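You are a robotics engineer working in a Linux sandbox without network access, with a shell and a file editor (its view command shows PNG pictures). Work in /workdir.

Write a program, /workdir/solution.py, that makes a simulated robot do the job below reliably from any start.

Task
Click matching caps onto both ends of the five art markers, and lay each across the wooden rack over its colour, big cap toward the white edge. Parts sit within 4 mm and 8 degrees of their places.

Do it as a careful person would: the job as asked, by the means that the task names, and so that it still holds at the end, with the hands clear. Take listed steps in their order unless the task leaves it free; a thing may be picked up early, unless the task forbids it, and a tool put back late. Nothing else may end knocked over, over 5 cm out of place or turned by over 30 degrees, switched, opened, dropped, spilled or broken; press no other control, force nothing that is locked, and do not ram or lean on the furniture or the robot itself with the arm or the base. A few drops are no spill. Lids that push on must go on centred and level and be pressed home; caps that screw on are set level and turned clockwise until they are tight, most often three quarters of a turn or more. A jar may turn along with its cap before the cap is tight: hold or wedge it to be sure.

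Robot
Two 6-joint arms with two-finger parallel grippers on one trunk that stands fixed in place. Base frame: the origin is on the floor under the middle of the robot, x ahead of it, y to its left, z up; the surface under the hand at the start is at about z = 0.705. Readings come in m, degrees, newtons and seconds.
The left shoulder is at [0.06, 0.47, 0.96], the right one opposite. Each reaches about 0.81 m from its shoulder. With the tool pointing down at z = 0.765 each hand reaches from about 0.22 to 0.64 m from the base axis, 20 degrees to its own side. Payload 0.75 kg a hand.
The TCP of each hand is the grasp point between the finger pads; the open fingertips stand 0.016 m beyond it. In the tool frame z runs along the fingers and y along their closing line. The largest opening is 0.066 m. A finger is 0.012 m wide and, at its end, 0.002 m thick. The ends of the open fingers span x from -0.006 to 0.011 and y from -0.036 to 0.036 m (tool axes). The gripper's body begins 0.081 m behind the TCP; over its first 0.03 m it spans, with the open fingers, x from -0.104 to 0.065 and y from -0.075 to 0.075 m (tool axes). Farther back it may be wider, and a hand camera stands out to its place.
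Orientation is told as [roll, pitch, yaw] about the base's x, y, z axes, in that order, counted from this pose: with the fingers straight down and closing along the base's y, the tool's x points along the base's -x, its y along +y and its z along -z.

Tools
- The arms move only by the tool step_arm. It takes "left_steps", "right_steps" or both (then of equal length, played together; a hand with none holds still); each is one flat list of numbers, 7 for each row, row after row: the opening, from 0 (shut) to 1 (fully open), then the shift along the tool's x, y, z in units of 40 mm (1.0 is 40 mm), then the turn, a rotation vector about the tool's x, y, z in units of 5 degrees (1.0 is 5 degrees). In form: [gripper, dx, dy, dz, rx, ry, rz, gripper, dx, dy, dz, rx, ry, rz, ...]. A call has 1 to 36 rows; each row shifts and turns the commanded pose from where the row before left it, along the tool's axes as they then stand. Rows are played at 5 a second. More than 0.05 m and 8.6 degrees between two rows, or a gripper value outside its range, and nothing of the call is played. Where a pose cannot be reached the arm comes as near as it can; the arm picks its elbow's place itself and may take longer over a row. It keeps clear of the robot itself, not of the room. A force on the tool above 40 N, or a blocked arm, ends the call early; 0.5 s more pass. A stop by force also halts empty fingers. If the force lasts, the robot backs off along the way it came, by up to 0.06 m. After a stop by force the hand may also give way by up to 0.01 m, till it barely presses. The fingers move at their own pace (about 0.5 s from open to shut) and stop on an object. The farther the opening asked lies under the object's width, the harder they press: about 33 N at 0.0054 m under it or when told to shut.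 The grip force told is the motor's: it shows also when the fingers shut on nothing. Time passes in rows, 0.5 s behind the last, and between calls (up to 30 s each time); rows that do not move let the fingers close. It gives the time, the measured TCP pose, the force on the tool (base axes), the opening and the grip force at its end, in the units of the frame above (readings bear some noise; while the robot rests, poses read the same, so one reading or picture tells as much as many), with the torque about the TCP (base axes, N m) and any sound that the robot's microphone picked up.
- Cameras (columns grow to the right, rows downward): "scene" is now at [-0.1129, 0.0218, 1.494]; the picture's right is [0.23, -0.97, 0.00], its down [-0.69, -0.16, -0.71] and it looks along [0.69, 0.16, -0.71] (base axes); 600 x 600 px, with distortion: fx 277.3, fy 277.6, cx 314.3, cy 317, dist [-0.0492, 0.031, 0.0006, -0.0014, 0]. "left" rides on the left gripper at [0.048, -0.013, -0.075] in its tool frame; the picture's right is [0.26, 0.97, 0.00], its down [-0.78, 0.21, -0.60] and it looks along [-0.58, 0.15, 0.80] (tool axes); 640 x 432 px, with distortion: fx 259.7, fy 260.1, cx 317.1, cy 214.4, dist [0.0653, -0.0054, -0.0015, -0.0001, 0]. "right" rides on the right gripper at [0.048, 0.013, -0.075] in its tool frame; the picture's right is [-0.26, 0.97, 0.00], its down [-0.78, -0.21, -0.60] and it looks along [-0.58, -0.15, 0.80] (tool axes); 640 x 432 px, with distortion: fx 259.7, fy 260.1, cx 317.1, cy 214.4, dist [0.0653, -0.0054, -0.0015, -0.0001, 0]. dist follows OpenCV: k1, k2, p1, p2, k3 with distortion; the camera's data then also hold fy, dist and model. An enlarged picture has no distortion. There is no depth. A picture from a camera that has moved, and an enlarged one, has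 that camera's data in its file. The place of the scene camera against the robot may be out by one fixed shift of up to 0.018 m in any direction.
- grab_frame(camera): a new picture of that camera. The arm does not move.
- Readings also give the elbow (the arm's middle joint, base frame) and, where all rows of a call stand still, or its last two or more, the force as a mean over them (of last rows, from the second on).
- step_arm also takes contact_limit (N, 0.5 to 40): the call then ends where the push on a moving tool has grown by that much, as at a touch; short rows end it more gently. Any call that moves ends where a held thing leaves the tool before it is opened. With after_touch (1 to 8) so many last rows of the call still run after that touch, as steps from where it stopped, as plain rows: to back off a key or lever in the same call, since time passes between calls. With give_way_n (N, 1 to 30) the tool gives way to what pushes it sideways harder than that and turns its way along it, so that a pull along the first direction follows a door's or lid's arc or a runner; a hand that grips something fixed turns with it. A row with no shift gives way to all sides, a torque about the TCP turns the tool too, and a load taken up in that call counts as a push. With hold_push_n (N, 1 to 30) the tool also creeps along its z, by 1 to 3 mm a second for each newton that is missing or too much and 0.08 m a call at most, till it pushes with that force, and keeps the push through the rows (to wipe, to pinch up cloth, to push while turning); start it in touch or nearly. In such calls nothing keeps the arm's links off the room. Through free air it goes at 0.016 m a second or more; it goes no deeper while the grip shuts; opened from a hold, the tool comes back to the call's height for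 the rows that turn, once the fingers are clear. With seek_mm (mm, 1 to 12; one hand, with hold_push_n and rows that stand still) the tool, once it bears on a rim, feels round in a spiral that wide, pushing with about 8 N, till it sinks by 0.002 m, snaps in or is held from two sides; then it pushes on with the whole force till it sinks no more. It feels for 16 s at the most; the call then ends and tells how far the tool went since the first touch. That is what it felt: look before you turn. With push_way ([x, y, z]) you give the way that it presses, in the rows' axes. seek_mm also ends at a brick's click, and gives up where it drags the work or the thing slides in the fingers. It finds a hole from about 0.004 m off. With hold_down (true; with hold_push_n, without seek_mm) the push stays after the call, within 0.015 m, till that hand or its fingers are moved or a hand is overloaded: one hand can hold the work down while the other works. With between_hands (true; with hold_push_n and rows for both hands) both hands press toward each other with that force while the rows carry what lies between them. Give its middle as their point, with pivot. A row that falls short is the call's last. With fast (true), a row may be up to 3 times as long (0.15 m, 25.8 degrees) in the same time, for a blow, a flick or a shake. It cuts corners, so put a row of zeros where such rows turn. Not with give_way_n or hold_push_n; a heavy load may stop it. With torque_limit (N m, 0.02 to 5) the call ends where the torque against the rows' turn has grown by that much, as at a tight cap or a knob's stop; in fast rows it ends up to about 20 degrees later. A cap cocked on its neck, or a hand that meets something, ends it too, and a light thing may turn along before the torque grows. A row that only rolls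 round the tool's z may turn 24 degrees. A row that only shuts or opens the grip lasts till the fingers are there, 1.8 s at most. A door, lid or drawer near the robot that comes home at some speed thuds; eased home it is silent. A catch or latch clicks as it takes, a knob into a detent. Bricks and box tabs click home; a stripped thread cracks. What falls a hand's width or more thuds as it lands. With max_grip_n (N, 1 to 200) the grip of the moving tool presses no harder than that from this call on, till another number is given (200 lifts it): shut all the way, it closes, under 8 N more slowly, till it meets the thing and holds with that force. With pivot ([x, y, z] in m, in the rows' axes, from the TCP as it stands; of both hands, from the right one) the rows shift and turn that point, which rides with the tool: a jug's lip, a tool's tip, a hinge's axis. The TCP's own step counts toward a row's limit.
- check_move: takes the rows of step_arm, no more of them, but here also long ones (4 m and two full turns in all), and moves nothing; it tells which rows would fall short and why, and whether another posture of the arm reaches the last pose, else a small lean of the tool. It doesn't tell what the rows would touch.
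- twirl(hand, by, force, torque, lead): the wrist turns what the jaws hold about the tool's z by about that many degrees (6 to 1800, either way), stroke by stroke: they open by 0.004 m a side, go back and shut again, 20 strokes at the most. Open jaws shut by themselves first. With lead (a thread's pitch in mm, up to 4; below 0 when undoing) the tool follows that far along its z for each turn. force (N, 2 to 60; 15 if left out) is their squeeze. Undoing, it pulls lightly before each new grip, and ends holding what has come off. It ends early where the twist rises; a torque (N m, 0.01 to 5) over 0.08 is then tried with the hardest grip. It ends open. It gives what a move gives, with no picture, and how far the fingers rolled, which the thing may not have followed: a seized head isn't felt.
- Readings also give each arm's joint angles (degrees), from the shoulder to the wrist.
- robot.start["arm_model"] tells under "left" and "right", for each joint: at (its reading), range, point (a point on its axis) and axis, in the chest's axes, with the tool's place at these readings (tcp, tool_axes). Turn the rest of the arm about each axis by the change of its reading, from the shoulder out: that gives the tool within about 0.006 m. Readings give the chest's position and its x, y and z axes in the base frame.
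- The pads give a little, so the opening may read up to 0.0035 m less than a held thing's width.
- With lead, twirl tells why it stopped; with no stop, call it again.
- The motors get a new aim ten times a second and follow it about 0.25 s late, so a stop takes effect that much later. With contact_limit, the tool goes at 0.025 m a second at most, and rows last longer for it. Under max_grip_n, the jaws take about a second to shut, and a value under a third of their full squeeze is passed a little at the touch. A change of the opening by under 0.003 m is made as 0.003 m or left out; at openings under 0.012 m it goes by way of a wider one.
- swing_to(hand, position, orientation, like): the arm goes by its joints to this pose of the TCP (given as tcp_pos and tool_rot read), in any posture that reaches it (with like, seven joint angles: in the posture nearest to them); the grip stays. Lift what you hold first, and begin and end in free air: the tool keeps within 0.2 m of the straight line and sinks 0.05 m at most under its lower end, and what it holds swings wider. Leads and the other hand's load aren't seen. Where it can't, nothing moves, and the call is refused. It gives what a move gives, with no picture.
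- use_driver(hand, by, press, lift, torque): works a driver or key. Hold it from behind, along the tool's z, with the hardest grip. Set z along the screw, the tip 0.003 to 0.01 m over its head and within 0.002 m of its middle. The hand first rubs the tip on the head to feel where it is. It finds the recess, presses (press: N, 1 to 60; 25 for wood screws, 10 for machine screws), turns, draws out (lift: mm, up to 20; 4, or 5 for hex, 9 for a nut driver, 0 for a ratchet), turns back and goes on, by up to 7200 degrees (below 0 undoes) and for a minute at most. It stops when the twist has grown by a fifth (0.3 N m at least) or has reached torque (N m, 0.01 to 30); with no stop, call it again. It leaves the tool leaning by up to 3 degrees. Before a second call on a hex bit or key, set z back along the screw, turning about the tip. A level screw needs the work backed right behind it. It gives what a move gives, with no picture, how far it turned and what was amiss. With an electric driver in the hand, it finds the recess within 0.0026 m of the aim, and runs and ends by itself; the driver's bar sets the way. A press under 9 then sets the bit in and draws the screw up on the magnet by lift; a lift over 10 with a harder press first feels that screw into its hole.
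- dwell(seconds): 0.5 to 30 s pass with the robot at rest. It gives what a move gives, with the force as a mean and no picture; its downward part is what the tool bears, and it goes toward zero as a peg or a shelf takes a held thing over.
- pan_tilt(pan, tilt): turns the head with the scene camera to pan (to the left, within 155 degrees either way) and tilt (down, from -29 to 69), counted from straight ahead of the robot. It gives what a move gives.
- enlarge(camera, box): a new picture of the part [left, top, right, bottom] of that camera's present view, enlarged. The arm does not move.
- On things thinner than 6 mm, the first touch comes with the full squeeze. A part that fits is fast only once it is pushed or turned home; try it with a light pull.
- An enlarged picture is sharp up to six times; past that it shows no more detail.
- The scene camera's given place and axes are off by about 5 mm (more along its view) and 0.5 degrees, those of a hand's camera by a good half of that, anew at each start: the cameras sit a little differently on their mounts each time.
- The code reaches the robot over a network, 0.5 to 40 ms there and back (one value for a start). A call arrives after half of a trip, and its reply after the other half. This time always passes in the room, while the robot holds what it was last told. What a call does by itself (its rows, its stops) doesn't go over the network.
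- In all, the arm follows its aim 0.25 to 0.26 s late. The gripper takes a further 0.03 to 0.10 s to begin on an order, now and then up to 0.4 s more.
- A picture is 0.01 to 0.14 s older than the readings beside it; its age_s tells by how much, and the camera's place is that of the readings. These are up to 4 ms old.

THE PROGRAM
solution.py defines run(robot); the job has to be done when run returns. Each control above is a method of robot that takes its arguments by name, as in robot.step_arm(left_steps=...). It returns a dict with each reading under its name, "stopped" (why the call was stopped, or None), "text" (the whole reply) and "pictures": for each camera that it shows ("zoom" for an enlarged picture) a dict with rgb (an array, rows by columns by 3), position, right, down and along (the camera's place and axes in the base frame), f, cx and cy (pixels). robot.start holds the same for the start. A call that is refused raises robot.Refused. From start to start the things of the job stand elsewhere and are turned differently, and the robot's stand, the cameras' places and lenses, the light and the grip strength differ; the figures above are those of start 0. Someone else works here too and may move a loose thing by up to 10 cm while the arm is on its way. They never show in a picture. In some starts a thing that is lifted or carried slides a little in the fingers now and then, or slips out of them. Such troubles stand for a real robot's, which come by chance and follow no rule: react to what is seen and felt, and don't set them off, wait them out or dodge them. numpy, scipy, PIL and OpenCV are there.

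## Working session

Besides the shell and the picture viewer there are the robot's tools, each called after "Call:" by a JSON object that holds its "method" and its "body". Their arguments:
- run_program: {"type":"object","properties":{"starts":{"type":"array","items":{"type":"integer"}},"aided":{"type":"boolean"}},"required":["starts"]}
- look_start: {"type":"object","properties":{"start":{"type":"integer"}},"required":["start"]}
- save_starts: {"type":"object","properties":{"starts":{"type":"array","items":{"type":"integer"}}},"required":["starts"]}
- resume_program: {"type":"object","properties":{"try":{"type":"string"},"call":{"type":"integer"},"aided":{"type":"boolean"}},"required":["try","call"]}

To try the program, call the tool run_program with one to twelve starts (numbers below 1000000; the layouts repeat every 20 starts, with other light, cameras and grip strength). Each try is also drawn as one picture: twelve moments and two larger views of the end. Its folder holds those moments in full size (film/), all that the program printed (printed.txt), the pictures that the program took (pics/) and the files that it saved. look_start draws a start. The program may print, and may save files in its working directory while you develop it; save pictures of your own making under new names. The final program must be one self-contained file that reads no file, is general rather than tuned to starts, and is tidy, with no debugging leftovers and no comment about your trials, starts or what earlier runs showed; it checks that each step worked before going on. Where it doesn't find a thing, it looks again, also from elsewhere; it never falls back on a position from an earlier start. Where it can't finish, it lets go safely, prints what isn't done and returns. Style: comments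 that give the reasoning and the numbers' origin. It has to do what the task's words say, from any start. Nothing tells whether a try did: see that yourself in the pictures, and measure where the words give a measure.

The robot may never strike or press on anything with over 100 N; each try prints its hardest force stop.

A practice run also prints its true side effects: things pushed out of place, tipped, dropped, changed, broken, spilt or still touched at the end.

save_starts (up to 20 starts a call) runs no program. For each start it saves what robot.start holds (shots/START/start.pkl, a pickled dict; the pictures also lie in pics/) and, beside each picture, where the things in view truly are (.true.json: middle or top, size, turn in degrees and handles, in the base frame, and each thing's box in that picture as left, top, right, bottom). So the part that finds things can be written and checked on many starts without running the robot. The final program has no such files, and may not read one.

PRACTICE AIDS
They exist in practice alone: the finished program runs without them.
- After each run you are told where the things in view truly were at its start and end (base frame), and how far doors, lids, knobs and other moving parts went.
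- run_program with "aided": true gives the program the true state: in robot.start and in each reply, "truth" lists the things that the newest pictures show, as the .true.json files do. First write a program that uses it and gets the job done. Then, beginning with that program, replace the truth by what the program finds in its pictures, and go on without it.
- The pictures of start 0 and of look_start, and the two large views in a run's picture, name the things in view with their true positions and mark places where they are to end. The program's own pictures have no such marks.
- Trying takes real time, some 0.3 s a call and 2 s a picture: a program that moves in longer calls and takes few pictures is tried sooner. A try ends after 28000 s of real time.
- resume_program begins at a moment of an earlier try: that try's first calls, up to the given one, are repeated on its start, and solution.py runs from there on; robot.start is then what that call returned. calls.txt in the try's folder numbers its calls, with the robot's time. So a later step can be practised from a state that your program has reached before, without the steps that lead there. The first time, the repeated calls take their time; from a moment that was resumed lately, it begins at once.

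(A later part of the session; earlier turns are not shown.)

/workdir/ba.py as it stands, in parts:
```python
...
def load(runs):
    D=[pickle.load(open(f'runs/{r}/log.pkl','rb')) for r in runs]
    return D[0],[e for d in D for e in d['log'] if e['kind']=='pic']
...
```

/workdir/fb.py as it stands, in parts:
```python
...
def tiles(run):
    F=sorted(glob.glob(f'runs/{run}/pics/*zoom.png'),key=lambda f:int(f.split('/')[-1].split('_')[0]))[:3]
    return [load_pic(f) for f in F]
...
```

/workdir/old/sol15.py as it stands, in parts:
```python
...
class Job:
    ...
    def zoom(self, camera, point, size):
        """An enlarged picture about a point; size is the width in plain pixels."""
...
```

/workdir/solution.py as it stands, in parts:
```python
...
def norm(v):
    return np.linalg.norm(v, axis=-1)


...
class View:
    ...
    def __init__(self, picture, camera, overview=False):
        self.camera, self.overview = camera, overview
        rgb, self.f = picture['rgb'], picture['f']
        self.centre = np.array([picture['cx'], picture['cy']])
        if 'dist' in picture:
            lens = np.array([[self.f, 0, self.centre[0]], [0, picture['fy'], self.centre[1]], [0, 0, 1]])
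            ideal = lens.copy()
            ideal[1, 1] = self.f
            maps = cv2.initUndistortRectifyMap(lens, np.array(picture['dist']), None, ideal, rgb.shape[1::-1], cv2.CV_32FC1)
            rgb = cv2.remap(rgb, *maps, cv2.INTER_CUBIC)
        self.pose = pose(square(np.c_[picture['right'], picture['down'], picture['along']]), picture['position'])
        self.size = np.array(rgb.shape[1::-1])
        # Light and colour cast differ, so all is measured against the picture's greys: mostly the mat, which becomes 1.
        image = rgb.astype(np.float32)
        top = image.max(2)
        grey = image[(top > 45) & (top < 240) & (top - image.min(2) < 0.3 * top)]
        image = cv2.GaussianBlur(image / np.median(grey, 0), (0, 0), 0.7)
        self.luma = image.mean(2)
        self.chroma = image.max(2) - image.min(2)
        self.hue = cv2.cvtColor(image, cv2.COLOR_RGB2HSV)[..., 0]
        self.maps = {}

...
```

View /workdir/runs/053_start709/film.png

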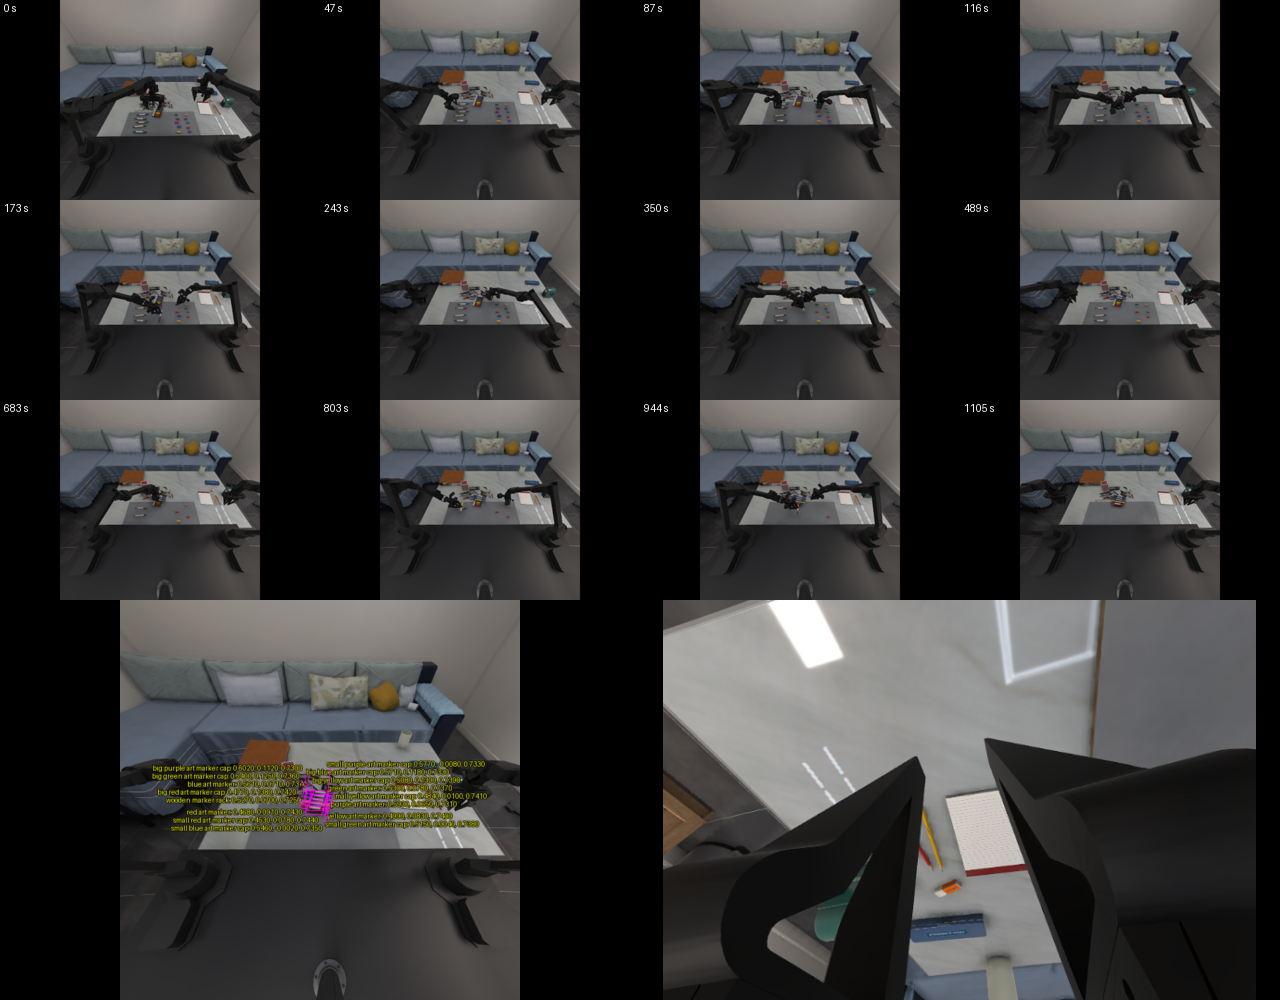

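Call:
{"method": "run_program", "body": {"starts": [710,711,712,713,714,715,716,717,718,719]}}

```text
start 710: the program ran to its end; ended at 1097 s after 723 calls; force stops 0; side effects: none; picture: runs/054_start710/film.png
truly, at the start (base frame, m): wooden marker rack middle [0.407, 0.012, 0.726], turned 0.0 degrees; red art marker middle [0.522, 0.195, 0.721], turned 78.0 degrees; yellow art marker middle [0.431, 0.19, 0.721], turned 88.0 degrees; green art marker middle [0.37, 0.175, 0.721], turned 79.0 degrees; blue art marker middle [0.579, 0.18, 0.721], turned 86.0 degrees; purple art marker middle [0.477, 0.17, 0.721], turned 83.0 degrees; big red art marker cap middle [0.47, -0.183, 0.722], turned 85.0 degrees; small red art marker cap middle [0.41, -0.291, 0.721], turned 104.0 degrees; big yellow art marker cap middle [0.364, -0.188, 0.722], turned 73.0 degrees; small yellow art marker cap middle [0.568, -0.295, 0.721], turned 81.0 degrees; big green art marker cap middle [0.572, -0.188, 0.722], turned 88.0 degrees; small green art marker cap middle [0.467, -0.3, 0.721], turned 85.0 degrees; big blue art marker cap middle [0.422, -0.203, 0.722], turned 94.0 degrees; small blue art marker cap middle [0.513, -0.285, 0.721], turned 99.0 degrees; big purple art marker cap middle [0.515, -0.198, 0.722], turned 69.0 degrees; small purple art marker cap middle [0.366, -0.297, 0.721], turned 89.0 degrees
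truly, at the end (base frame, m): wooden marker rack middle [0.407, 0.012, 0.726], turned 0.0 degrees; red art marker middle [0.413, 0.076, 0.738], turned 119.0 degrees; yellow art marker middle [0.414, 0.044, 0.738], turned 92.0 degrees; green art marker middle [0.414, 0.012, 0.738], turned -90.0 degrees; blue art marker middle [0.414, -0.02, 0.738], turned -90.0 degrees; purple art marker middle [0.415, -0.052, 0.738], turned -90.0 degrees; big red art marker cap middle [0.461, 0.076, 0.738], turned 90.0 degrees; small red art marker cap middle [0.338, 0.075, 0.738], turned -90.0 degrees; big yellow art marker cap middle [0.462, 0.044, 0.738], turned 90.0 degrees; small yellow art marker cap middle [0.339, 0.043, 0.738], turned -90.0 degrees; big green art marker cap middle [0.462, 0.012, 0.738], turned 90.0 degrees; small green art marker cap middle [0.339, 0.011, 0.738], turned -90.0 degrees; big blue art marker cap middle [0.462, -0.02, 0.738], turned 90.0 degrees; small blue art marker cap middle [0.339, -0.021, 0.738], turned -90.0 degrees; big purple art marker cap middle [0.463, -0.052, 0.738], turned 90.0 degrees; small purple art marker cap middle [0.34, -0.053, 0.738], turned -90.0 degrees
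red marker: done
yellow marker: done
green marker: done
blue marker: done
purple marker: done

start 711: the program ran to its end; ended at 1138 s after 728 calls; force stops 0; side effects: none; picture: runs/054_start711/film.png
truly, at the start (base frame, m): wooden marker rack middle [0.492, -0.04, 0.726], turned 136.0 degrees; red art marker middle [0.422, 0.195, 0.721], turned 104.0 degrees; yellow art marker middle [0.331, 0.19, 0.721], turned 112.0 degrees; green art marker middle [0.27, 0.175, 0.721], turned 105.0 degrees; blue art marker middle [0.479, 0.18, 0.721], turned 111.0 degrees; purple art marker middle [0.377, 0.17, 0.721], turned 109.0 degrees; big red art marker cap middle [0.37, -0.183, 0.722], turned 115.0 degrees; small red art marker cap middle [0.31, -0.291, 0.721], turned 106.0 degrees; big yellow art marker cap middle [0.264, -0.188, 0.722], turned 105.0 degrees; small yellow art marker cap middle [0.468, -0.295, 0.721], turned 83.0 degrees; big green art marker cap middle [0.472, -0.188, 0.722], turned 118.0 degrees; small green art marker cap middle [0.367, -0.3, 0.721], turned 87.0 degrees; big blue art marker cap middle [0.322, -0.203, 0.722], turned 123.0 degrees; small blue art marker cap middle [0.413, -0.285, 0.721], turned 101.0 degrees; big purple art marker cap middle [0.415, -0.198, 0.722], turned 101.0 degrees; small purple art marker cap middle [0.266, -0.297, 0.721], turned 92.0 degrees
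truly, at the end (base frame, m): wooden marker rack middle [0.492, -0.04, 0.726], turned 136.0 degrees; red art marker middle [0.442, -0.081, 0.738], turned -134.0 degrees; yellow art marker middle [0.466, -0.059, 0.738], turned -134.0 degrees; green art marker middle [0.486, -0.034, 0.738], turned -134.0 degrees; blue art marker middle [0.51, -0.013, 0.738], turned 46.0 degrees; purple art marker middle [0.533, 0.01, 0.738], turned 71.0 degrees; big red art marker cap middle [0.407, -0.047, 0.738], turned 46.0 degrees; small red art marker cap middle [0.495, -0.133, 0.738], turned 46.0 degrees; big yellow art marker cap middle [0.431, -0.026, 0.738], turned 46.0 degrees; small yellow art marker cap middle [0.519, -0.112, 0.738], turned 46.0 degrees; big green art marker cap middle [0.452, -0.001, 0.738], turned 46.0 degrees; small green art marker cap middle [0.54, -0.087, 0.738], turned 46.0 degrees; big blue art marker cap middle [0.475, 0.021, 0.738], turned -134.0 degrees; small blue art marker cap middle [0.563, -0.065, 0.738], turned 46.0 degrees; big purple art marker cap middle [0.498, 0.043, 0.738], turned -134.0 degrees; small purple art marker cap middle [0.586, -0.043, 0.738], turned 46.0 degrees
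red marker: done
yellow marker: done
green marker: done
blue marker: done
purple marker: done

start 712: the program ran to its end; ended at 1106 s after 719 calls; force stops 0; side effects: none; picture: runs/054_start712/film.png
truly, at the start (base frame, m): wooden marker rack middle [0.498, 0.065, 0.726], turned -125.0 degrees; red art marker middle [0.422, 0.245, 0.721], turned 105.0 degrees; yellow art marker middle [0.331, 0.24, 0.721], turned 114.0 degrees; green art marker middle [0.27, 0.225, 0.721], turned 106.0 degrees; blue art marker middle [0.479, 0.23, 0.721], turned 112.0 degrees; purple art marker middle [0.377, 0.22, 0.721], turned 110.0 degrees; big red art marker cap middle [0.37, -0.133, 0.722], turned 116.0 degrees; small red art marker cap middle [0.31, -0.241, 0.721], turned 107.0 degrees; big yellow art marker cap middle [0.264, -0.138, 0.722], turned 106.0 degrees; small yellow art marker cap middle [0.468, -0.245, 0.721], turned 84.0 degrees; big green art marker cap middle [0.472, -0.138, 0.722], turned 119.0 degrees; small green art marker cap middle [0.367, -0.25, 0.721], turned 88.0 degrees; big blue art marker cap middle [0.322, -0.153, 0.722], turned 124.0 degrees; small blue art marker cap middle [0.413, -0.235, 0.721], turned 102.0 degrees; big purple art marker cap middle [0.415, -0.148, 0.722], turned 102.0 degrees; small purple art marker cap middle [0.266, -0.247, 0.721], turned 92.0 degrees
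truly, at the end (base frame, m): wooden marker rack middle [0.499, 0.065, 0.726], turned -124.0 degrees; red art marker middle [0.546, 0.022, 0.738], turned 146.0 degrees; yellow art marker middle [0.521, 0.041, 0.738], turned -34.0 degrees; green art marker middle [0.494, 0.059, 0.738], turned -34.0 degrees; blue art marker middle [0.468, 0.077, 0.738], turned 146.0 degrees; purple art marker middle [0.441, 0.095, 0.738], turned -34.0 degrees; big red art marker cap middle [0.519, -0.018, 0.738], turned -34.0 degrees; small red art marker cap middle [0.589, 0.083, 0.738], turned -34.0 degrees; big yellow art marker cap middle [0.493, 0.001, 0.738], turned -34.0 degrees; small yellow art marker cap middle [0.563, 0.103, 0.738], turned 146.0 degrees; big green art marker cap middle [0.467, 0.019, 0.738], turned -34.0 degrees; small green art marker cap middle [0.537, 0.121, 0.738], turned 146.0 degrees; big blue art marker cap middle [0.441, 0.038, 0.738], turned -34.0 degrees; small blue art marker cap middle [0.511, 0.139, 0.738], turned 146.0 degrees; big purple art marker cap middle [0.414, 0.056, 0.738], turned -34.0 degrees; small purple art marker cap middle [0.484, 0.157, 0.738], turned 146.0 degrees
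red marker: done
yellow marker: done
green marker: done
blue marker: done
purple marker: done

start 713: the program ran to its end; ended at 1637 s after 961 calls; force stops 0; side effects: none; picture: runs/054_start713/film.png
truly, at the start (base frame, m): wooden marker rack middle [0.524, 0.059, 0.726], turned -152.0 degrees; red art marker middle [0.572, 0.295, 0.721], turned 88.0 degrees; yellow art marker middle [0.481, 0.29, 0.721], turned 97.0 degrees; green art marker middle [0.42, 0.275, 0.721], turned 89.0 degrees; blue art marker middle [0.629, 0.28, 0.721], turned 95.0 degrees; purple art marker middle [0.527, 0.27, 0.721], turned 93.0 degrees; big red art marker cap middle [0.52, -0.083, 0.722], turned 96.0 degrees; small red art marker cap middle [0.46, -0.191, 0.721], turned 105.0 degrees; big yellow art marker cap middle [0.414, -0.088, 0.722], turned 85.0 degrees; small yellow art marker cap middle [0.618, -0.195, 0.721], turned 82.0 degrees; big green art marker cap middle [0.623, -0.088, 0.722], turned 99.0 degrees; small green art marker cap middle [0.517, -0.2, 0.721], turned 86.0 degrees; big blue art marker cap middle [0.472, -0.102, 0.722], turned 106.0 degrees; small blue art marker cap middle [0.563, -0.185, 0.721], turned 100.0 degrees; big purple art marker cap middle [0.565, -0.098, 0.722], turned 81.0 degrees; small purple art marker cap middle [0.416, -0.197, 0.721], turned 90.0 degrees
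truly, at the end (base frame, m): wooden marker rack middle [0.524, 0.059, 0.726], turned -152.0 degrees; red art marker middle [0.547, -0.001, 0.738], turned 29.0 degrees; yellow art marker middle [0.532, 0.027, 0.738], turned 118.0 degrees; green art marker middle [0.518, 0.055, 0.738], turned -62.0 degrees; blue art marker middle [0.502, 0.084, 0.738], turned -62.0 degrees; purple art marker middle [0.488, 0.112, 0.738], turned -62.0 degrees; big red art marker cap middle [0.504, -0.024, 0.738], turned -62.0 degrees; small red art marker cap middle [0.613, 0.033, 0.738], turned 118.0 degrees; big yellow art marker cap middle [0.49, 0.005, 0.738], turned -62.0 degrees; small yellow art marker cap middle [0.598, 0.062, 0.738], turned -62.0 degrees; big green art marker cap middle [0.475, 0.033, 0.738], turned -62.0 degrees; small green art marker cap middle [0.584, 0.09, 0.738], turned 118.0 degrees; big blue art marker cap middle [0.46, 0.061, 0.738], turned -62.0 degrees; small blue art marker cap middle [0.569, 0.118, 0.738], turned 118.0 degrees; big purple art marker cap middle [0.445, 0.09, 0.738], turned -62.0 degrees; small purple art marker cap middle [0.554, 0.147, 0.738], turned 118.0 degrees
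the red marker cannot be put on the rack with this grasp: looking again
red marker: done
yellow marker: done
green marker: done
blue marker: done
purple marker: done

start 714: the program ran to its end; ended at 1144 s after 752 calls; force stops 0; side effects: none; picture: runs/054_start714/film.png
truly, at the start (base frame, m): wooden marker rack middle [0.513, 0.042, 0.726], turned -14.0 degrees; red art marker middle [0.476, 0.233, 0.721], turned 100.0 degrees; yellow art marker middle [0.385, 0.228, 0.721], turned 109.0 degrees; green art marker middle [0.324, 0.212, 0.721], turned 101.0 degrees; blue art marker middle [0.533, 0.218, 0.721], turned 107.0 degrees; purple art marker middle [0.431, 0.208, 0.721], turned 105.0 degrees; big red art marker cap middle [0.424, -0.145, 0.722], turned 110.0 degrees; small red art marker cap middle [0.365, -0.253, 0.721], turned 106.0 degrees; big yellow art marker cap middle [0.319, -0.15, 0.722], turned 100.0 degrees; small yellow art marker cap middle [0.523, -0.257, 0.721], turned 83.0 degrees; big green art marker cap middle [0.527, -0.15, 0.722], turned 113.0 degrees; small green art marker cap middle [0.422, -0.262, 0.721], turned 87.0 degrees; big blue art marker cap middle [0.377, -0.165, 0.722], turned 119.0 degrees; small blue art marker cap middle [0.468, -0.248, 0.721], turned 101.0 degrees; big purple art marker cap middle [0.47, -0.16, 0.722], turned 96.0 degrees; small purple art marker cap middle [0.321, -0.26, 0.721], turned 91.0 degrees
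truly, at the end (base frame, m): wooden marker rack middle [0.514, 0.042, 0.726], turned -14.0 degrees; red art marker middle [0.537, 0.102, 0.738], turned 77.0 degrees; yellow art marker middle [0.529, 0.071, 0.738], turned -162.0 degrees; green art marker middle [0.52, 0.041, 0.738], turned -104.0 degrees; blue art marker middle [0.513, 0.009, 0.738], turned -104.0 degrees; purple art marker middle [0.506, -0.022, 0.738], turned 76.0 degrees; big red art marker cap middle [0.584, 0.091, 0.738], turned 76.0 degrees; small red art marker cap middle [0.464, 0.12, 0.738], turned -104.0 degrees; big yellow art marker cap middle [0.576, 0.06, 0.738], turned 76.0 degrees; small yellow art marker cap middle [0.456, 0.089, 0.738], turned -104.0 degrees; big green art marker cap middle [0.567, 0.029, 0.738], turned 76.0 degrees; small green art marker cap middle [0.447, 0.058, 0.738], turned -104.0 degrees; big blue art marker cap middle [0.559, -0.002, 0.738], turned 76.0 degrees; small blue art marker cap middle [0.44, 0.027, 0.738], turned -104.0 degrees; big purple art marker cap middle [0.552, -0.033, 0.738], turned -104.0 degrees; small purple art marker cap middle [0.433, -0.004, 0.738], turned 76.0 degrees
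red marker: done
yellow marker: done
green marker: done
blue marker: done
purple marker: done

start 715: the program ran to its end; ended at 1078 s after 709 calls; force stops 0; side effects: none; picture: runs/054_start715/film.png
truly, at the start (base frame, m): wooden marker rack middle [0.459, 0.076, 0.726], turned -1.0 degrees; red art marker middle [0.572, 0.295, 0.721], turned 79.0 degrees; yellow art marker middle [0.481, 0.29, 0.721], turned 88.0 degrees; green art marker middle [0.42, 0.275, 0.721], turned 80.0 degrees; blue art marker middle [0.629, 0.28, 0.721], turned 86.0 degrees; purple art marker middle [0.527, 0.27, 0.721], turned 84.0 degrees; big red art marker cap middle [0.52, -0.083, 0.722], turned 85.0 degrees; small red art marker cap middle [0.46, -0.191, 0.721], turned 104.0 degrees; big yellow art marker cap middle [0.414, -0.088, 0.722], turned 74.0 degrees; small yellow art marker cap middle [0.618, -0.195, 0.721], turned 81.0 degrees; big green art marker cap middle [0.622, -0.088, 0.722], turned 88.0 degrees; small green art marker cap middle [0.517, -0.2, 0.721], turned 85.0 degrees; big blue art marker cap middle [0.472, -0.103, 0.722], turned 94.0 degrees; small blue art marker cap middle [0.563, -0.185, 0.721], turned 99.0 degrees; big purple art marker cap middle [0.565, -0.098, 0.722], turned 70.0 degrees; small purple art marker cap middle [0.416, -0.197, 0.721], turned 89.0 degrees
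truly, at the end (base frame, m): wooden marker rack middle [0.459, 0.076, 0.726], turned -1.0 degrees; red art marker middle [0.468, 0.14, 0.738], turned 89.0 degrees; yellow art marker middle [0.467, 0.108, 0.738], turned 89.0 degrees; green art marker middle [0.465, 0.076, 0.738], turned -91.0 degrees; blue art marker middle [0.465, 0.044, 0.738], turned 167.0 degrees; purple art marker middle [0.465, 0.012, 0.738], turned -91.0 degrees; big red art marker cap middle [0.516, 0.138, 0.738], turned 89.0 degrees; small red art marker cap middle [0.393, 0.141, 0.738], turned -91.0 degrees; big yellow art marker cap middle [0.515, 0.106, 0.738], turned 89.0 degrees; small yellow art marker cap middle [0.392, 0.109, 0.738], turned -91.0 degrees; big green art marker cap middle [0.513, 0.074, 0.738], turned 89.0 degrees; small green art marker cap middle [0.391, 0.078, 0.738], turned -91.0 degrees; big blue art marker cap middle [0.513, 0.043, 0.738], turned 89.0 degrees; small blue art marker cap middle [0.39, 0.046, 0.738], turned -91.0 degrees; big purple art marker cap middle [0.513, 0.01, 0.738], turned 89.0 degrees; small purple art marker cap middle [0.39, 0.014, 0.738], turned -91.0 degrees
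red marker: done
yellow marker: done
green marker: done
blue marker: done
purple marker: done

start 716: the program ran to its end; ended at 1099 s after 725 calls; force stops 0; side effects: none; picture: runs/054_start716/film.png
truly, at the start (base frame, m): wooden marker rack middle [0.32, -0.049, 0.726], turned 146.0 degrees; red art marker middle [0.422, 0.145, 0.721], turned 80.0 degrees; yellow art marker middle [0.331, 0.14, 0.721], turned 90.0 degrees; green art marker middle [0.27, 0.125, 0.721], turned 82.0 degrees; blue art marker middle [0.479, 0.13, 0.721], turned 88.0 degrees; purple art marker middle [0.377, 0.12, 0.721], turned 86.0 degrees; big red art marker cap middle [0.37, -0.233, 0.722], turned 87.0 degrees; small red art marker cap middle [0.31, -0.341, 0.721], turned 104.0 degrees; big yellow art marker cap middle [0.264, -0.238, 0.722], turned 76.0 degrees; small yellow art marker cap middle [0.468, -0.345, 0.721], turned 81.0 degrees; big green art marker cap middle [0.473, -0.238, 0.722], turned 90.0 degrees; small green art marker cap middle [0.367, -0.35, 0.721], turned 85.0 degrees; big blue art marker cap middle [0.322, -0.252, 0.722], turned 97.0 degrees; small blue art marker cap middle [0.413, -0.335, 0.721], turned 99.0 degrees; big purple art marker cap middle [0.415, -0.248, 0.722], turned 72.0 degrees; small purple art marker cap middle [0.266, -0.347, 0.721], turned 89.0 degrees
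truly, at the end (base frame, m): wooden marker rack middle [0.321, -0.049, 0.726], turned 146.0 degrees; red art marker middle [0.28, -0.099, 0.738], turned -124.0 degrees; yellow art marker middle [0.297, -0.072, 0.738], turned 16.0 degrees; green art marker middle [0.314, -0.045, 0.738], turned -124.0 degrees; blue art marker middle [0.332, -0.018, 0.738], turned -124.0 degrees; purple art marker middle [0.351, 0.008, 0.738], turned -124.0 degrees; big red art marker cap middle [0.24, -0.072, 0.738], turned -124.0 degrees; small red art marker cap middle [0.342, -0.141, 0.738], turned 56.0 degrees; big yellow art marker cap middle [0.257, -0.045, 0.738], turned -124.0 degrees; small yellow art marker cap middle [0.359, -0.114, 0.738], turned 56.0 degrees; big green art marker cap middle [0.274, -0.018, 0.738], turned -124.0 degrees; small green art marker cap middle [0.376, -0.086, 0.738], turned 56.0 degrees; big blue art marker cap middle [0.292, 0.008, 0.738], turned -124.0 degrees; small blue art marker cap middle [0.394, -0.06, 0.738], turned 56.0 degrees; big purple art marker cap middle [0.311, 0.034, 0.738], turned -124.0 degrees; small purple art marker cap middle [0.413, -0.034, 0.738], turned 56.0 degrees
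red marker: done
yellow marker: done
green marker: done
blue marker: done
purple marker: done

start 717: the program ran to its end; ended at 1150 s after 753 calls; force stops 0; side effects: none; picture: runs/054_start717/film.png
truly, at the start (base frame, m): wooden marker rack middle [0.569, -0.089, 0.726], turned -21.0 degrees; red art marker middle [0.523, 0.15, 0.721], turned 101.0 degrees; yellow art marker middle [0.432, 0.145, 0.721], turned 110.0 degrees; green art marker middle [0.371, 0.129, 0.721], turned 102.0 degrees; blue art marker middle [0.58, 0.136, 0.721], turned 108.0 degrees; purple art marker middle [0.478, 0.125, 0.721], turned 106.0 degrees; big red art marker cap middle [0.474, -0.228, 0.722], turned 111.0 degrees; small red art marker cap middle [0.415, -0.336, 0.721], turned 107.0 degrees; big yellow art marker cap middle [0.368, -0.234, 0.722], turned 101.0 degrees; small yellow art marker cap middle [0.573, -0.34, 0.721], turned 84.0 degrees; big green art marker cap middle [0.576, -0.232, 0.722], turned 114.0 degrees; small green art marker cap middle [0.472, -0.345, 0.721], turned 88.0 degrees; big blue art marker cap middle [0.426, -0.248, 0.722], turned 120.0 degrees; small blue art marker cap middle [0.518, -0.33, 0.721], turned 102.0 degrees; big purple art marker cap middle [0.519, -0.243, 0.722], turned 97.0 degrees; small purple art marker cap middle [0.371, -0.343, 0.721], turned 92.0 degrees
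truly, at the end (base frame, m): wooden marker rack middle [0.569, -0.089, 0.726], turned -21.0 degrees; red art marker middle [0.599, -0.032, 0.738], turned 69.0 degrees; yellow art marker middle [0.587, -0.061, 0.738], turned 69.0 degrees; green art marker middle [0.576, -0.091, 0.738], turned 69.0 degrees; blue art marker middle [0.565, -0.121, 0.738], turned 69.0 degrees; purple art marker middle [0.554, -0.152, 0.738], turned 69.0 degrees; big red art marker cap middle [0.644, -0.049, 0.738], turned -111.0 degrees; small red art marker cap middle [0.529, -0.005, 0.738], turned 69.0 degrees; big yellow art marker cap middle [0.632, -0.078, 0.738], turned -111.0 degrees; small yellow art marker cap middle [0.517, -0.035, 0.738], turned 69.0 degrees; big green art marker cap middle [0.621, -0.108, 0.738], turned -111.0 degrees; small green art marker cap middle [0.506, -0.065, 0.738], turned 69.0 degrees; big blue art marker cap middle [0.61, -0.138, 0.738], turned -110.0 degrees; small blue art marker cap middle [0.494, -0.095, 0.738], turned 74.0 degrees; big purple art marker cap middle [0.599, -0.168, 0.738], turned -110.0 degrees; small purple art marker cap middle [0.484, -0.125, 0.738], turned 70.0 degrees
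red marker: done
yellow marker: done
green marker: done
blue marker: done
purple marker: done

start 718: the program ran to its end; ended at 1142 s after 788 calls; force stops 0; side effects: none; picture: runs/054_start718/film.png
truly, at the start (base frame, m): wooden marker rack middle [0.462, 0.139, 0.726], turned 86.0 degrees; red art marker middle [0.475, 0.337, 0.721], turned 93.0 degrees; yellow art marker middle [0.384, 0.333, 0.721], turned 102.0 degrees; green art marker middle [0.322, 0.318, 0.721], turned 94.0 degrees; blue art marker middle [0.532, 0.322, 0.721], turned 100.0 degrees; purple art marker middle [0.43, 0.312, 0.721], turned 98.0 degrees; big red art marker cap middle [0.419, -0.04, 0.722], turned 102.0 degrees; small red art marker cap middle [0.358, -0.147, 0.721], turned 105.0 degrees; big yellow art marker cap middle [0.313, -0.044, 0.722], turned 91.0 degrees; small yellow art marker cap middle [0.516, -0.154, 0.721], turned 82.0 degrees; big green art marker cap middle [0.522, -0.046, 0.722], turned 105.0 degrees; small green art marker cap middle [0.415, -0.158, 0.721], turned 86.0 degrees; big blue art marker cap middle [0.371, -0.06, 0.722], turned 111.0 degrees; small blue art marker cap middle [0.461, -0.143, 0.721], turned 100.0 degrees; big purple art marker cap middle [0.464, -0.056, 0.722], turned 87.0 degrees; small purple art marker cap middle [0.314, -0.154, 0.721], turned 90.0 degrees
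truly, at the end (base frame, m): wooden marker rack middle [0.462, 0.139, 0.726], turned 86.0 degrees; red art marker middle [0.399, 0.149, 0.738], turned 176.0 degrees; yellow art marker middle [0.431, 0.148, 0.738], turned -161.0 degrees; green art marker middle [0.463, 0.146, 0.738], turned -4.0 degrees; blue art marker middle [0.495, 0.144, 0.738], turned -4.0 degrees; purple art marker middle [0.527, 0.141, 0.738], turned -4.0 degrees; big red art marker cap middle [0.402, 0.197, 0.738], turned 176.0 degrees; small red art marker cap middle [0.394, 0.075, 0.738], turned -4.0 degrees; big yellow art marker cap middle [0.434, 0.196, 0.738], turned 176.0 degrees; small yellow art marker cap middle [0.426, 0.074, 0.738], turned -4.0 degrees; big green art marker cap middle [0.466, 0.194, 0.738], turned 176.0 degrees; small green art marker cap middle [0.457, 0.071, 0.738], turned -4.0 degrees; big blue art marker cap middle [0.498, 0.191, 0.738], turned 176.0 degrees; small blue art marker cap middle [0.489, 0.069, 0.738], turned -4.0 degrees; big purple art marker cap middle [0.53, 0.189, 0.738], turned 176.0 degrees; small purple art marker cap middle [0.521, 0.066, 0.738], turned -4.0 degrees
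red marker: done
yellow marker: done
green marker: done
blue marker: done
purple marker: done

start 719: the program ran to its end; ended at 1120 s after 745 calls; force stops 0; side effects: none; picture: runs/054_start719/film.png
truly, at the start (base frame, m): wooden marker rack middle [0.46, 0.03, 0.726], turned 90.0 degrees; red art marker middle [0.426, 0.216, 0.721], turned 99.0 degrees; yellow art marker middle [0.336, 0.212, 0.721], turned 108.0 degrees; green art marker middle [0.274, 0.197, 0.721], turned 100.0 degrees; blue art marker middle [0.483, 0.2, 0.721], turned 106.0 degrees; purple art marker middle [0.381, 0.191, 0.721], turned 104.0 degrees; big red art marker cap middle [0.37, -0.162, 0.722], turned 110.0 degrees; small red art marker cap middle [0.309, -0.269, 0.721], turned 105.0 degrees; big yellow art marker cap middle [0.265, -0.166, 0.722], turned 99.0 degrees; small yellow art marker cap middle [0.467, -0.275, 0.721], turned 82.0 degrees; big green art marker cap middle [0.473, -0.168, 0.722], turned 113.0 degrees; small green art marker cap middle [0.366, -0.279, 0.721], turned 86.0 degrees; big blue art marker cap middle [0.323, -0.181, 0.722], turned 118.0 degrees; small blue art marker cap middle [0.413, -0.264, 0.721], turned 100.0 degrees; big purple art marker cap middle [0.415, -0.177, 0.722], turned 95.0 degrees; small purple art marker cap middle [0.265, -0.275, 0.721], turned 90.0 degrees
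truly, at the end (base frame, m): wooden marker rack middle [0.461, 0.03, 0.726], turned 90.0 degrees; red art marker middle [0.397, 0.036, 0.738], turned 0.0 degrees; yellow art marker middle [0.429, 0.037, 0.738], turned -179.0 degrees; green art marker middle [0.461, 0.037, 0.738], turned 0.0 degrees; blue art marker middle [0.493, 0.037, 0.738], turned 0.0 degrees; purple art marker middle [0.525, 0.038, 0.738], turned -2.0 degrees; big red art marker cap middle [0.396, 0.084, 0.738], turned -180.0 degrees; small red art marker cap middle [0.397, -0.039, 0.738], turned 0.0 degrees; big yellow art marker cap middle [0.428, 0.085, 0.738], turned -180.0 degrees; small yellow art marker cap middle [0.429, -0.038, 0.738], turned 0.0 degrees; big green art marker cap middle [0.46, 0.085, 0.738], turned -180.0 degrees; small green art marker cap middle [0.461, -0.038, 0.738], turned 0.0 degrees; big blue art marker cap middle [0.492, 0.085, 0.738], turned -180.0 degrees; small blue art marker cap middle [0.493, -0.038, 0.738], turned 0.0 degrees; big purple art marker cap middle [0.524, 0.086, 0.738], turned -180.0 degrees; small purple art marker cap middle [0.525, -0.037, 0.738], turned 0.0 degrees
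red marker: done
yellow marker: done
green marker: done
blue marker: done
purple marker: done
```

```bash
cd /workdir && cat > fin.py <<'E'
import numpy as np, glob, json, cv2
# true end positions (mm) from the replies: rack x,y,turn; then big/small cap x,y for red, yellow, green, blue, purple
T={700:(455,94,7, 502,164,379,149, 506,132,384,117, 510,100,388,86, 513,69,391,54, 517,37,395,22),
701:(544,35,7, 591,106,469,90, 595,74,473,58, 599,42,477,27, 604,10,482,-5, 609,-21,487,-37),
702:(548,157,-4, 607,217,484,226, 605,185,483,194, 603,153,480,162, 600,121,477,130, 598,89,475,98),
703:(330,159,23, 357,240,244,192, 369,210,255,162, 381,180,267,132, 393,150,280,103, 407,121,293,74),
704:(491,25,84, 434,88,421,-35, 465,83,452,-40, 497,79,484,-43, 529,75,516,-47, 561,72,548,-50),
705:(564,73,-75, 640,39,607,158, 609,30,576,148, 579,20,546,139, 548,12,515,131, 517,4,484,122),
706:(504,38,96, 435,85,448,-37, 467,89,479,-33, 499,93,511,-29, 531,95,543,-27, 563,99,575,-23),
707:(342,86,-162, 308,8,426,46, 299,39,416,77, 290,69,407,107, 280,100,397,138, 270,130,387,168),
708:(524,6,-41, 609,17,516,98, 587,-6,494,74, 565,-30,472,51, 546,-56,453,25, 524,-79,431,2),
709:(527,70,78, 477,138,453,18, 508,130,484,10, 540,125,515,4, 571,118,546,-2, 602,112,577,-8),
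710:(407,12,0, 461,76,338,75, 462,44,339,43, 462,12,339,11, 462,-20,339,-21, 463,-52,340,-53),
711:(492,-40,136, 407,-47,495,-133, 431,-26,519,-112, 452,-1,540,-87, 475,21,563,-65, 498,43,586,-43),
712:(499,65,-124, 519,-18,589,83, 493,1,563,103, 467,19,537,121, 441,38,511,139, 414,56,484,157),
713:(524,59,-152, 504,-24,613,33, 490,5,598,62, 475,33,584,90, 460,61,569,118, 445,90,554,147),
714:(514,42,-14, 584,91,464,120, 576,60,456,89, 567,29,447,58, 559,-2,440,27, 552,-33,433,-4),
715:(459,76,-1, 516,138,393,141, 515,106,392,109, 513,74,391,78, 513,43,390,46, 513,10,390,14),
716:(321,-49,146, 240,-72,342,-141, 257,-45,359,-114, 274,-18,376,-86, 292,8,394,-60, 311,34,413,-34),
717:(569,-89,-21, 644,-49,529,-5, 632,-78,517,-35, 621,-108,506,-65, 610,-138,494,-95, 599,-168,484,-125),
718:(462,139,86, 402,197,394,75, 434,196,426,74, 466,194,457,71, 498,191,489,69, 530,189,521,66),
719:(461,30,90, 396,84,397,-39, 428,85,429,-38, 460,85,461,-38, 492,85,493,-38, 524,86,525,-37)}
ims=[]
for s,v in T.items():
    a=np.radians(v[2]); R=np.array([[np.cos(a),-np.sin(a)],[np.sin(a),np.cos(a)]])
    P=(np.reshape(v[3:],(5,2,2))-v[:2])@R
    d=np.linalg.norm(P[:,0]-P[:,1],axis=1); across=np.abs(P[...,1]-np.array([64,32,0,-32,-64])[:,None]).max()
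    print(s,'cap distance %.1f-%.1f'%(d.min(),d.max()),'across slot %.1f'%across,'big cap x %.1f-%.1f'%(P[:,0,0].min(),P[:,0,0].max()))
    run=glob.glob(f'runs/05[34]_start{s}')[0]
    F=sorted(glob.glob(run+'/pics/*zoom.png'),key=lambda f:int(f.split('/')[-1].split('_')[0]))[-3:]
    f0,c0,J=1250,np.array([850,250]),np.zeros((600,1700,3),np.uint8)
    for f in F:
        p=json.load(open(f[:-4]+'.json')); k=f0/p['f']
        cv2.warpAffine(cv2.imread(f),np.c_[k*np.eye(2),c0-k*np.array([p['cx'],p['cy']])],J.shape[1::-1],J,cv2.INTER_CUBIC,cv2.BORDER_TRANSPARENT)
    X=np.array([p['right'],p['down'],p['along']])@(np.r_[v[:2],738]/1000-p['position']); u=X[:2]/X[2]*f0+c0
    im=cv2.getRectSubPix(J,(320,280),tuple(map(float,u))); im=np.clip(im*(120/im.mean()),0,255).astype(np.uint8); cv2.putText(im,str(s),(4,20),0,0.7,(0,255,255),2); ims.append(im)
cv2.imwrite('final_racks.png',np.vstack([np.hstack(ims[i:i+5]) for i in range(0,20,5)]))
E
python3 fin.py; md5sum solution.py old/solution_f4.py runs/054_start719/solution.py; for r in runs/05[34]*; do echo -n "$(basename $r):$(grep -c -v 'done$' $r/printed.txt) "; done
```

```text
700 cap distance 122.8-123.9 across slot 0.7 big cap x 54.5-55.3
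701 cap distance 122.9-123.0 across slot 0.7 big cap x 55.3-57.7
702 cap distance 122.3-123.3 across slot 0.4 big cap x 54.4-55.1
703 cap distance 122.4-123.7 across slot 1.1 big cap x 54.5-56.5
704 cap distance 122.7-123.7 across slot 0.7 big cap x 53.7-56.7
705 cap distance 122.5-123.5 across slot 1.0 big cap x 52.5-55.1
706 cap distance 122.6-122.7 across slot 1.1 big cap x 53.9-55.2
707 cap distance 123.0-124.0 across slot 0.6 big cap x 54.6-56.4
708 cap distance 122.7-123.3 across slot 0.4 big cap x 54.6-57.3
709 cap distance 122.4-123.6 across slot 2.4 big cap x 54.7-56.7
710 cap distance 123.0-123.0 across slot 1.0 big cap x 54.0-56.0
711 cap distance 123.0-123.0 across slot 1.0 big cap x 53.3-56.3
712 cap distance 122.9-123.7 across slot 1.4 big cap x 54.8-57.6
713 cap distance 122.1-123.0 across slot 1.0 big cap x 55.2-56.6
714 cap distance 122.5-123.5 across slot 0.7 big cap x 54.3-56.1
715 cap distance 122.1-123.1 across slot 1.1 big cap x 54.0-55.9
716 cap distance 122.6-123.1 across slot 1.0 big cap x 54.3-56.3
717 cap distance 122.8-123.7 across slot 1.0 big cap x 54.9-56.3
718 cap distance 122.3-123.3 across slot 0.6 big cap x 53.7-55.1
719 cap distance 123.0-123.0 across slot 1.0 big cap x 54.0-56.0
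02e110f3398314000f40fc859b618662  solution.py
02e110f3398314000f40fc859b618662  old/solution_f4.py
02e110f3398314000f40fc859b618662  runs/054_start719/solution.py
053_start700:0 053_start701:0 053_start702:0 053_start703:0 053_start704:0 053_start705:0 053_start706:0 053_start707:0 053_start708:0 053_start709:0 054_start710:0 054_start711:0 054_start712:0 054_start713:1 054_start714:0 054_start715:0 054_start716:0 054_start717:0 054_start718:0 054_start719:0 
```

View /workdir/final_racks.png

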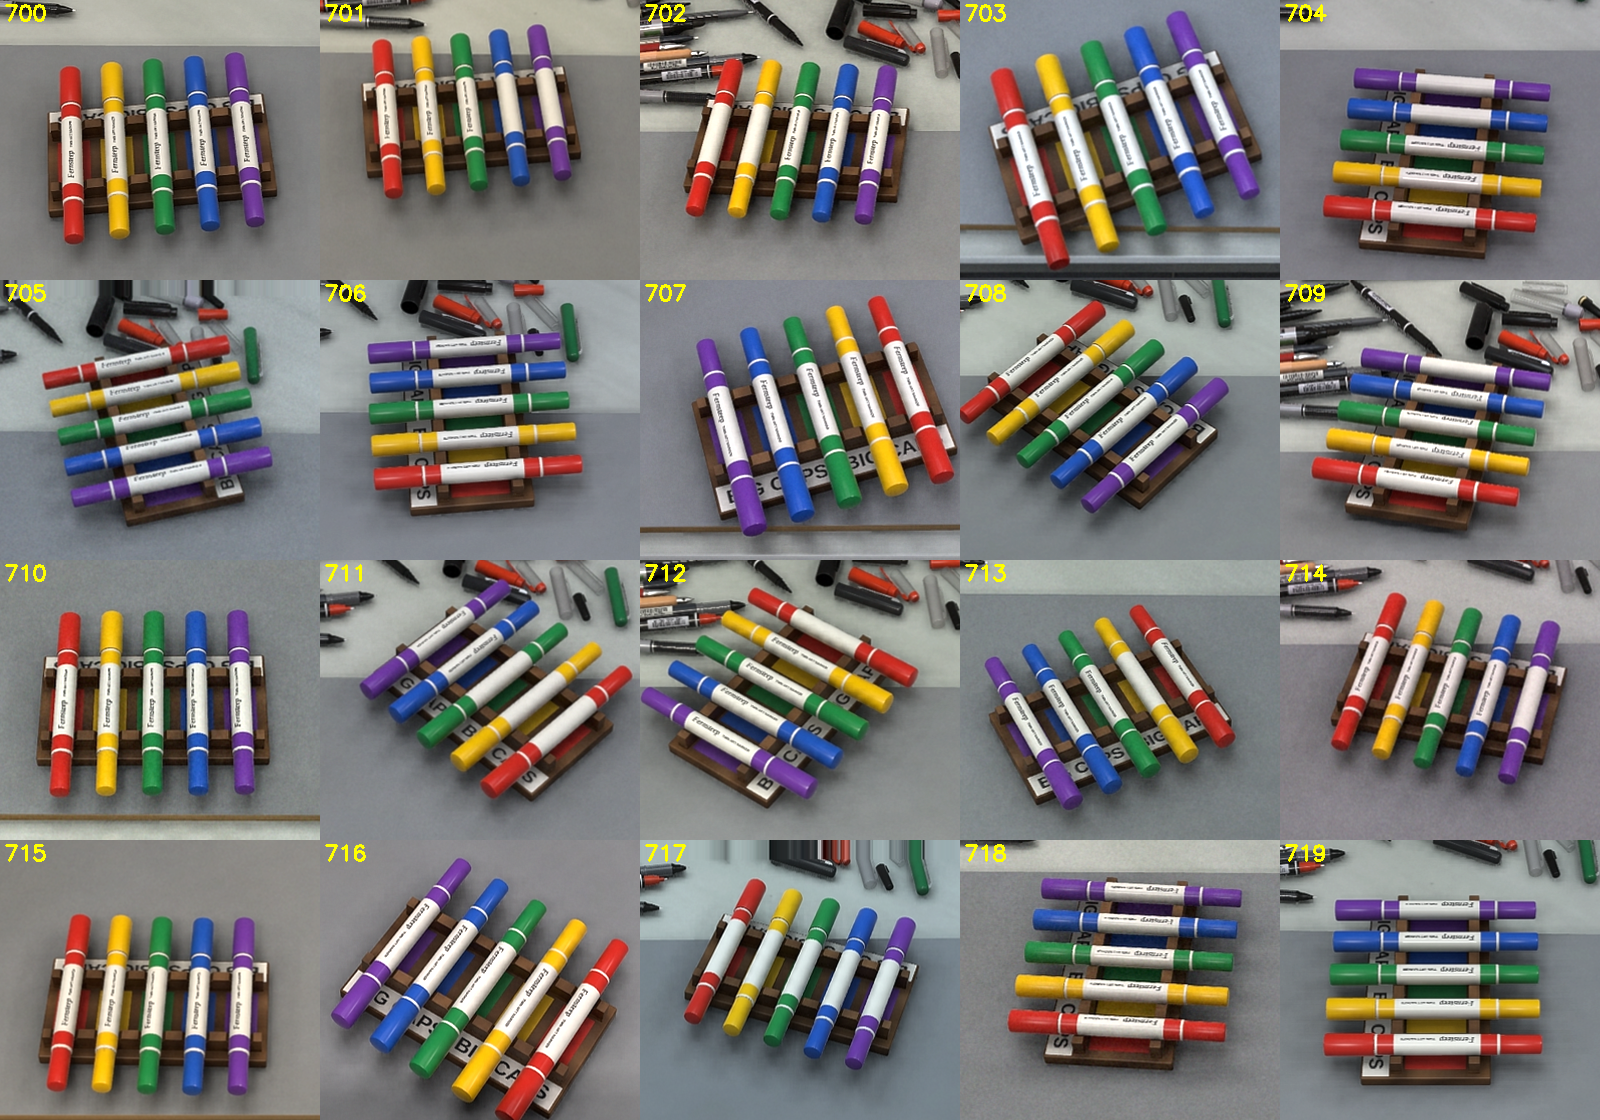

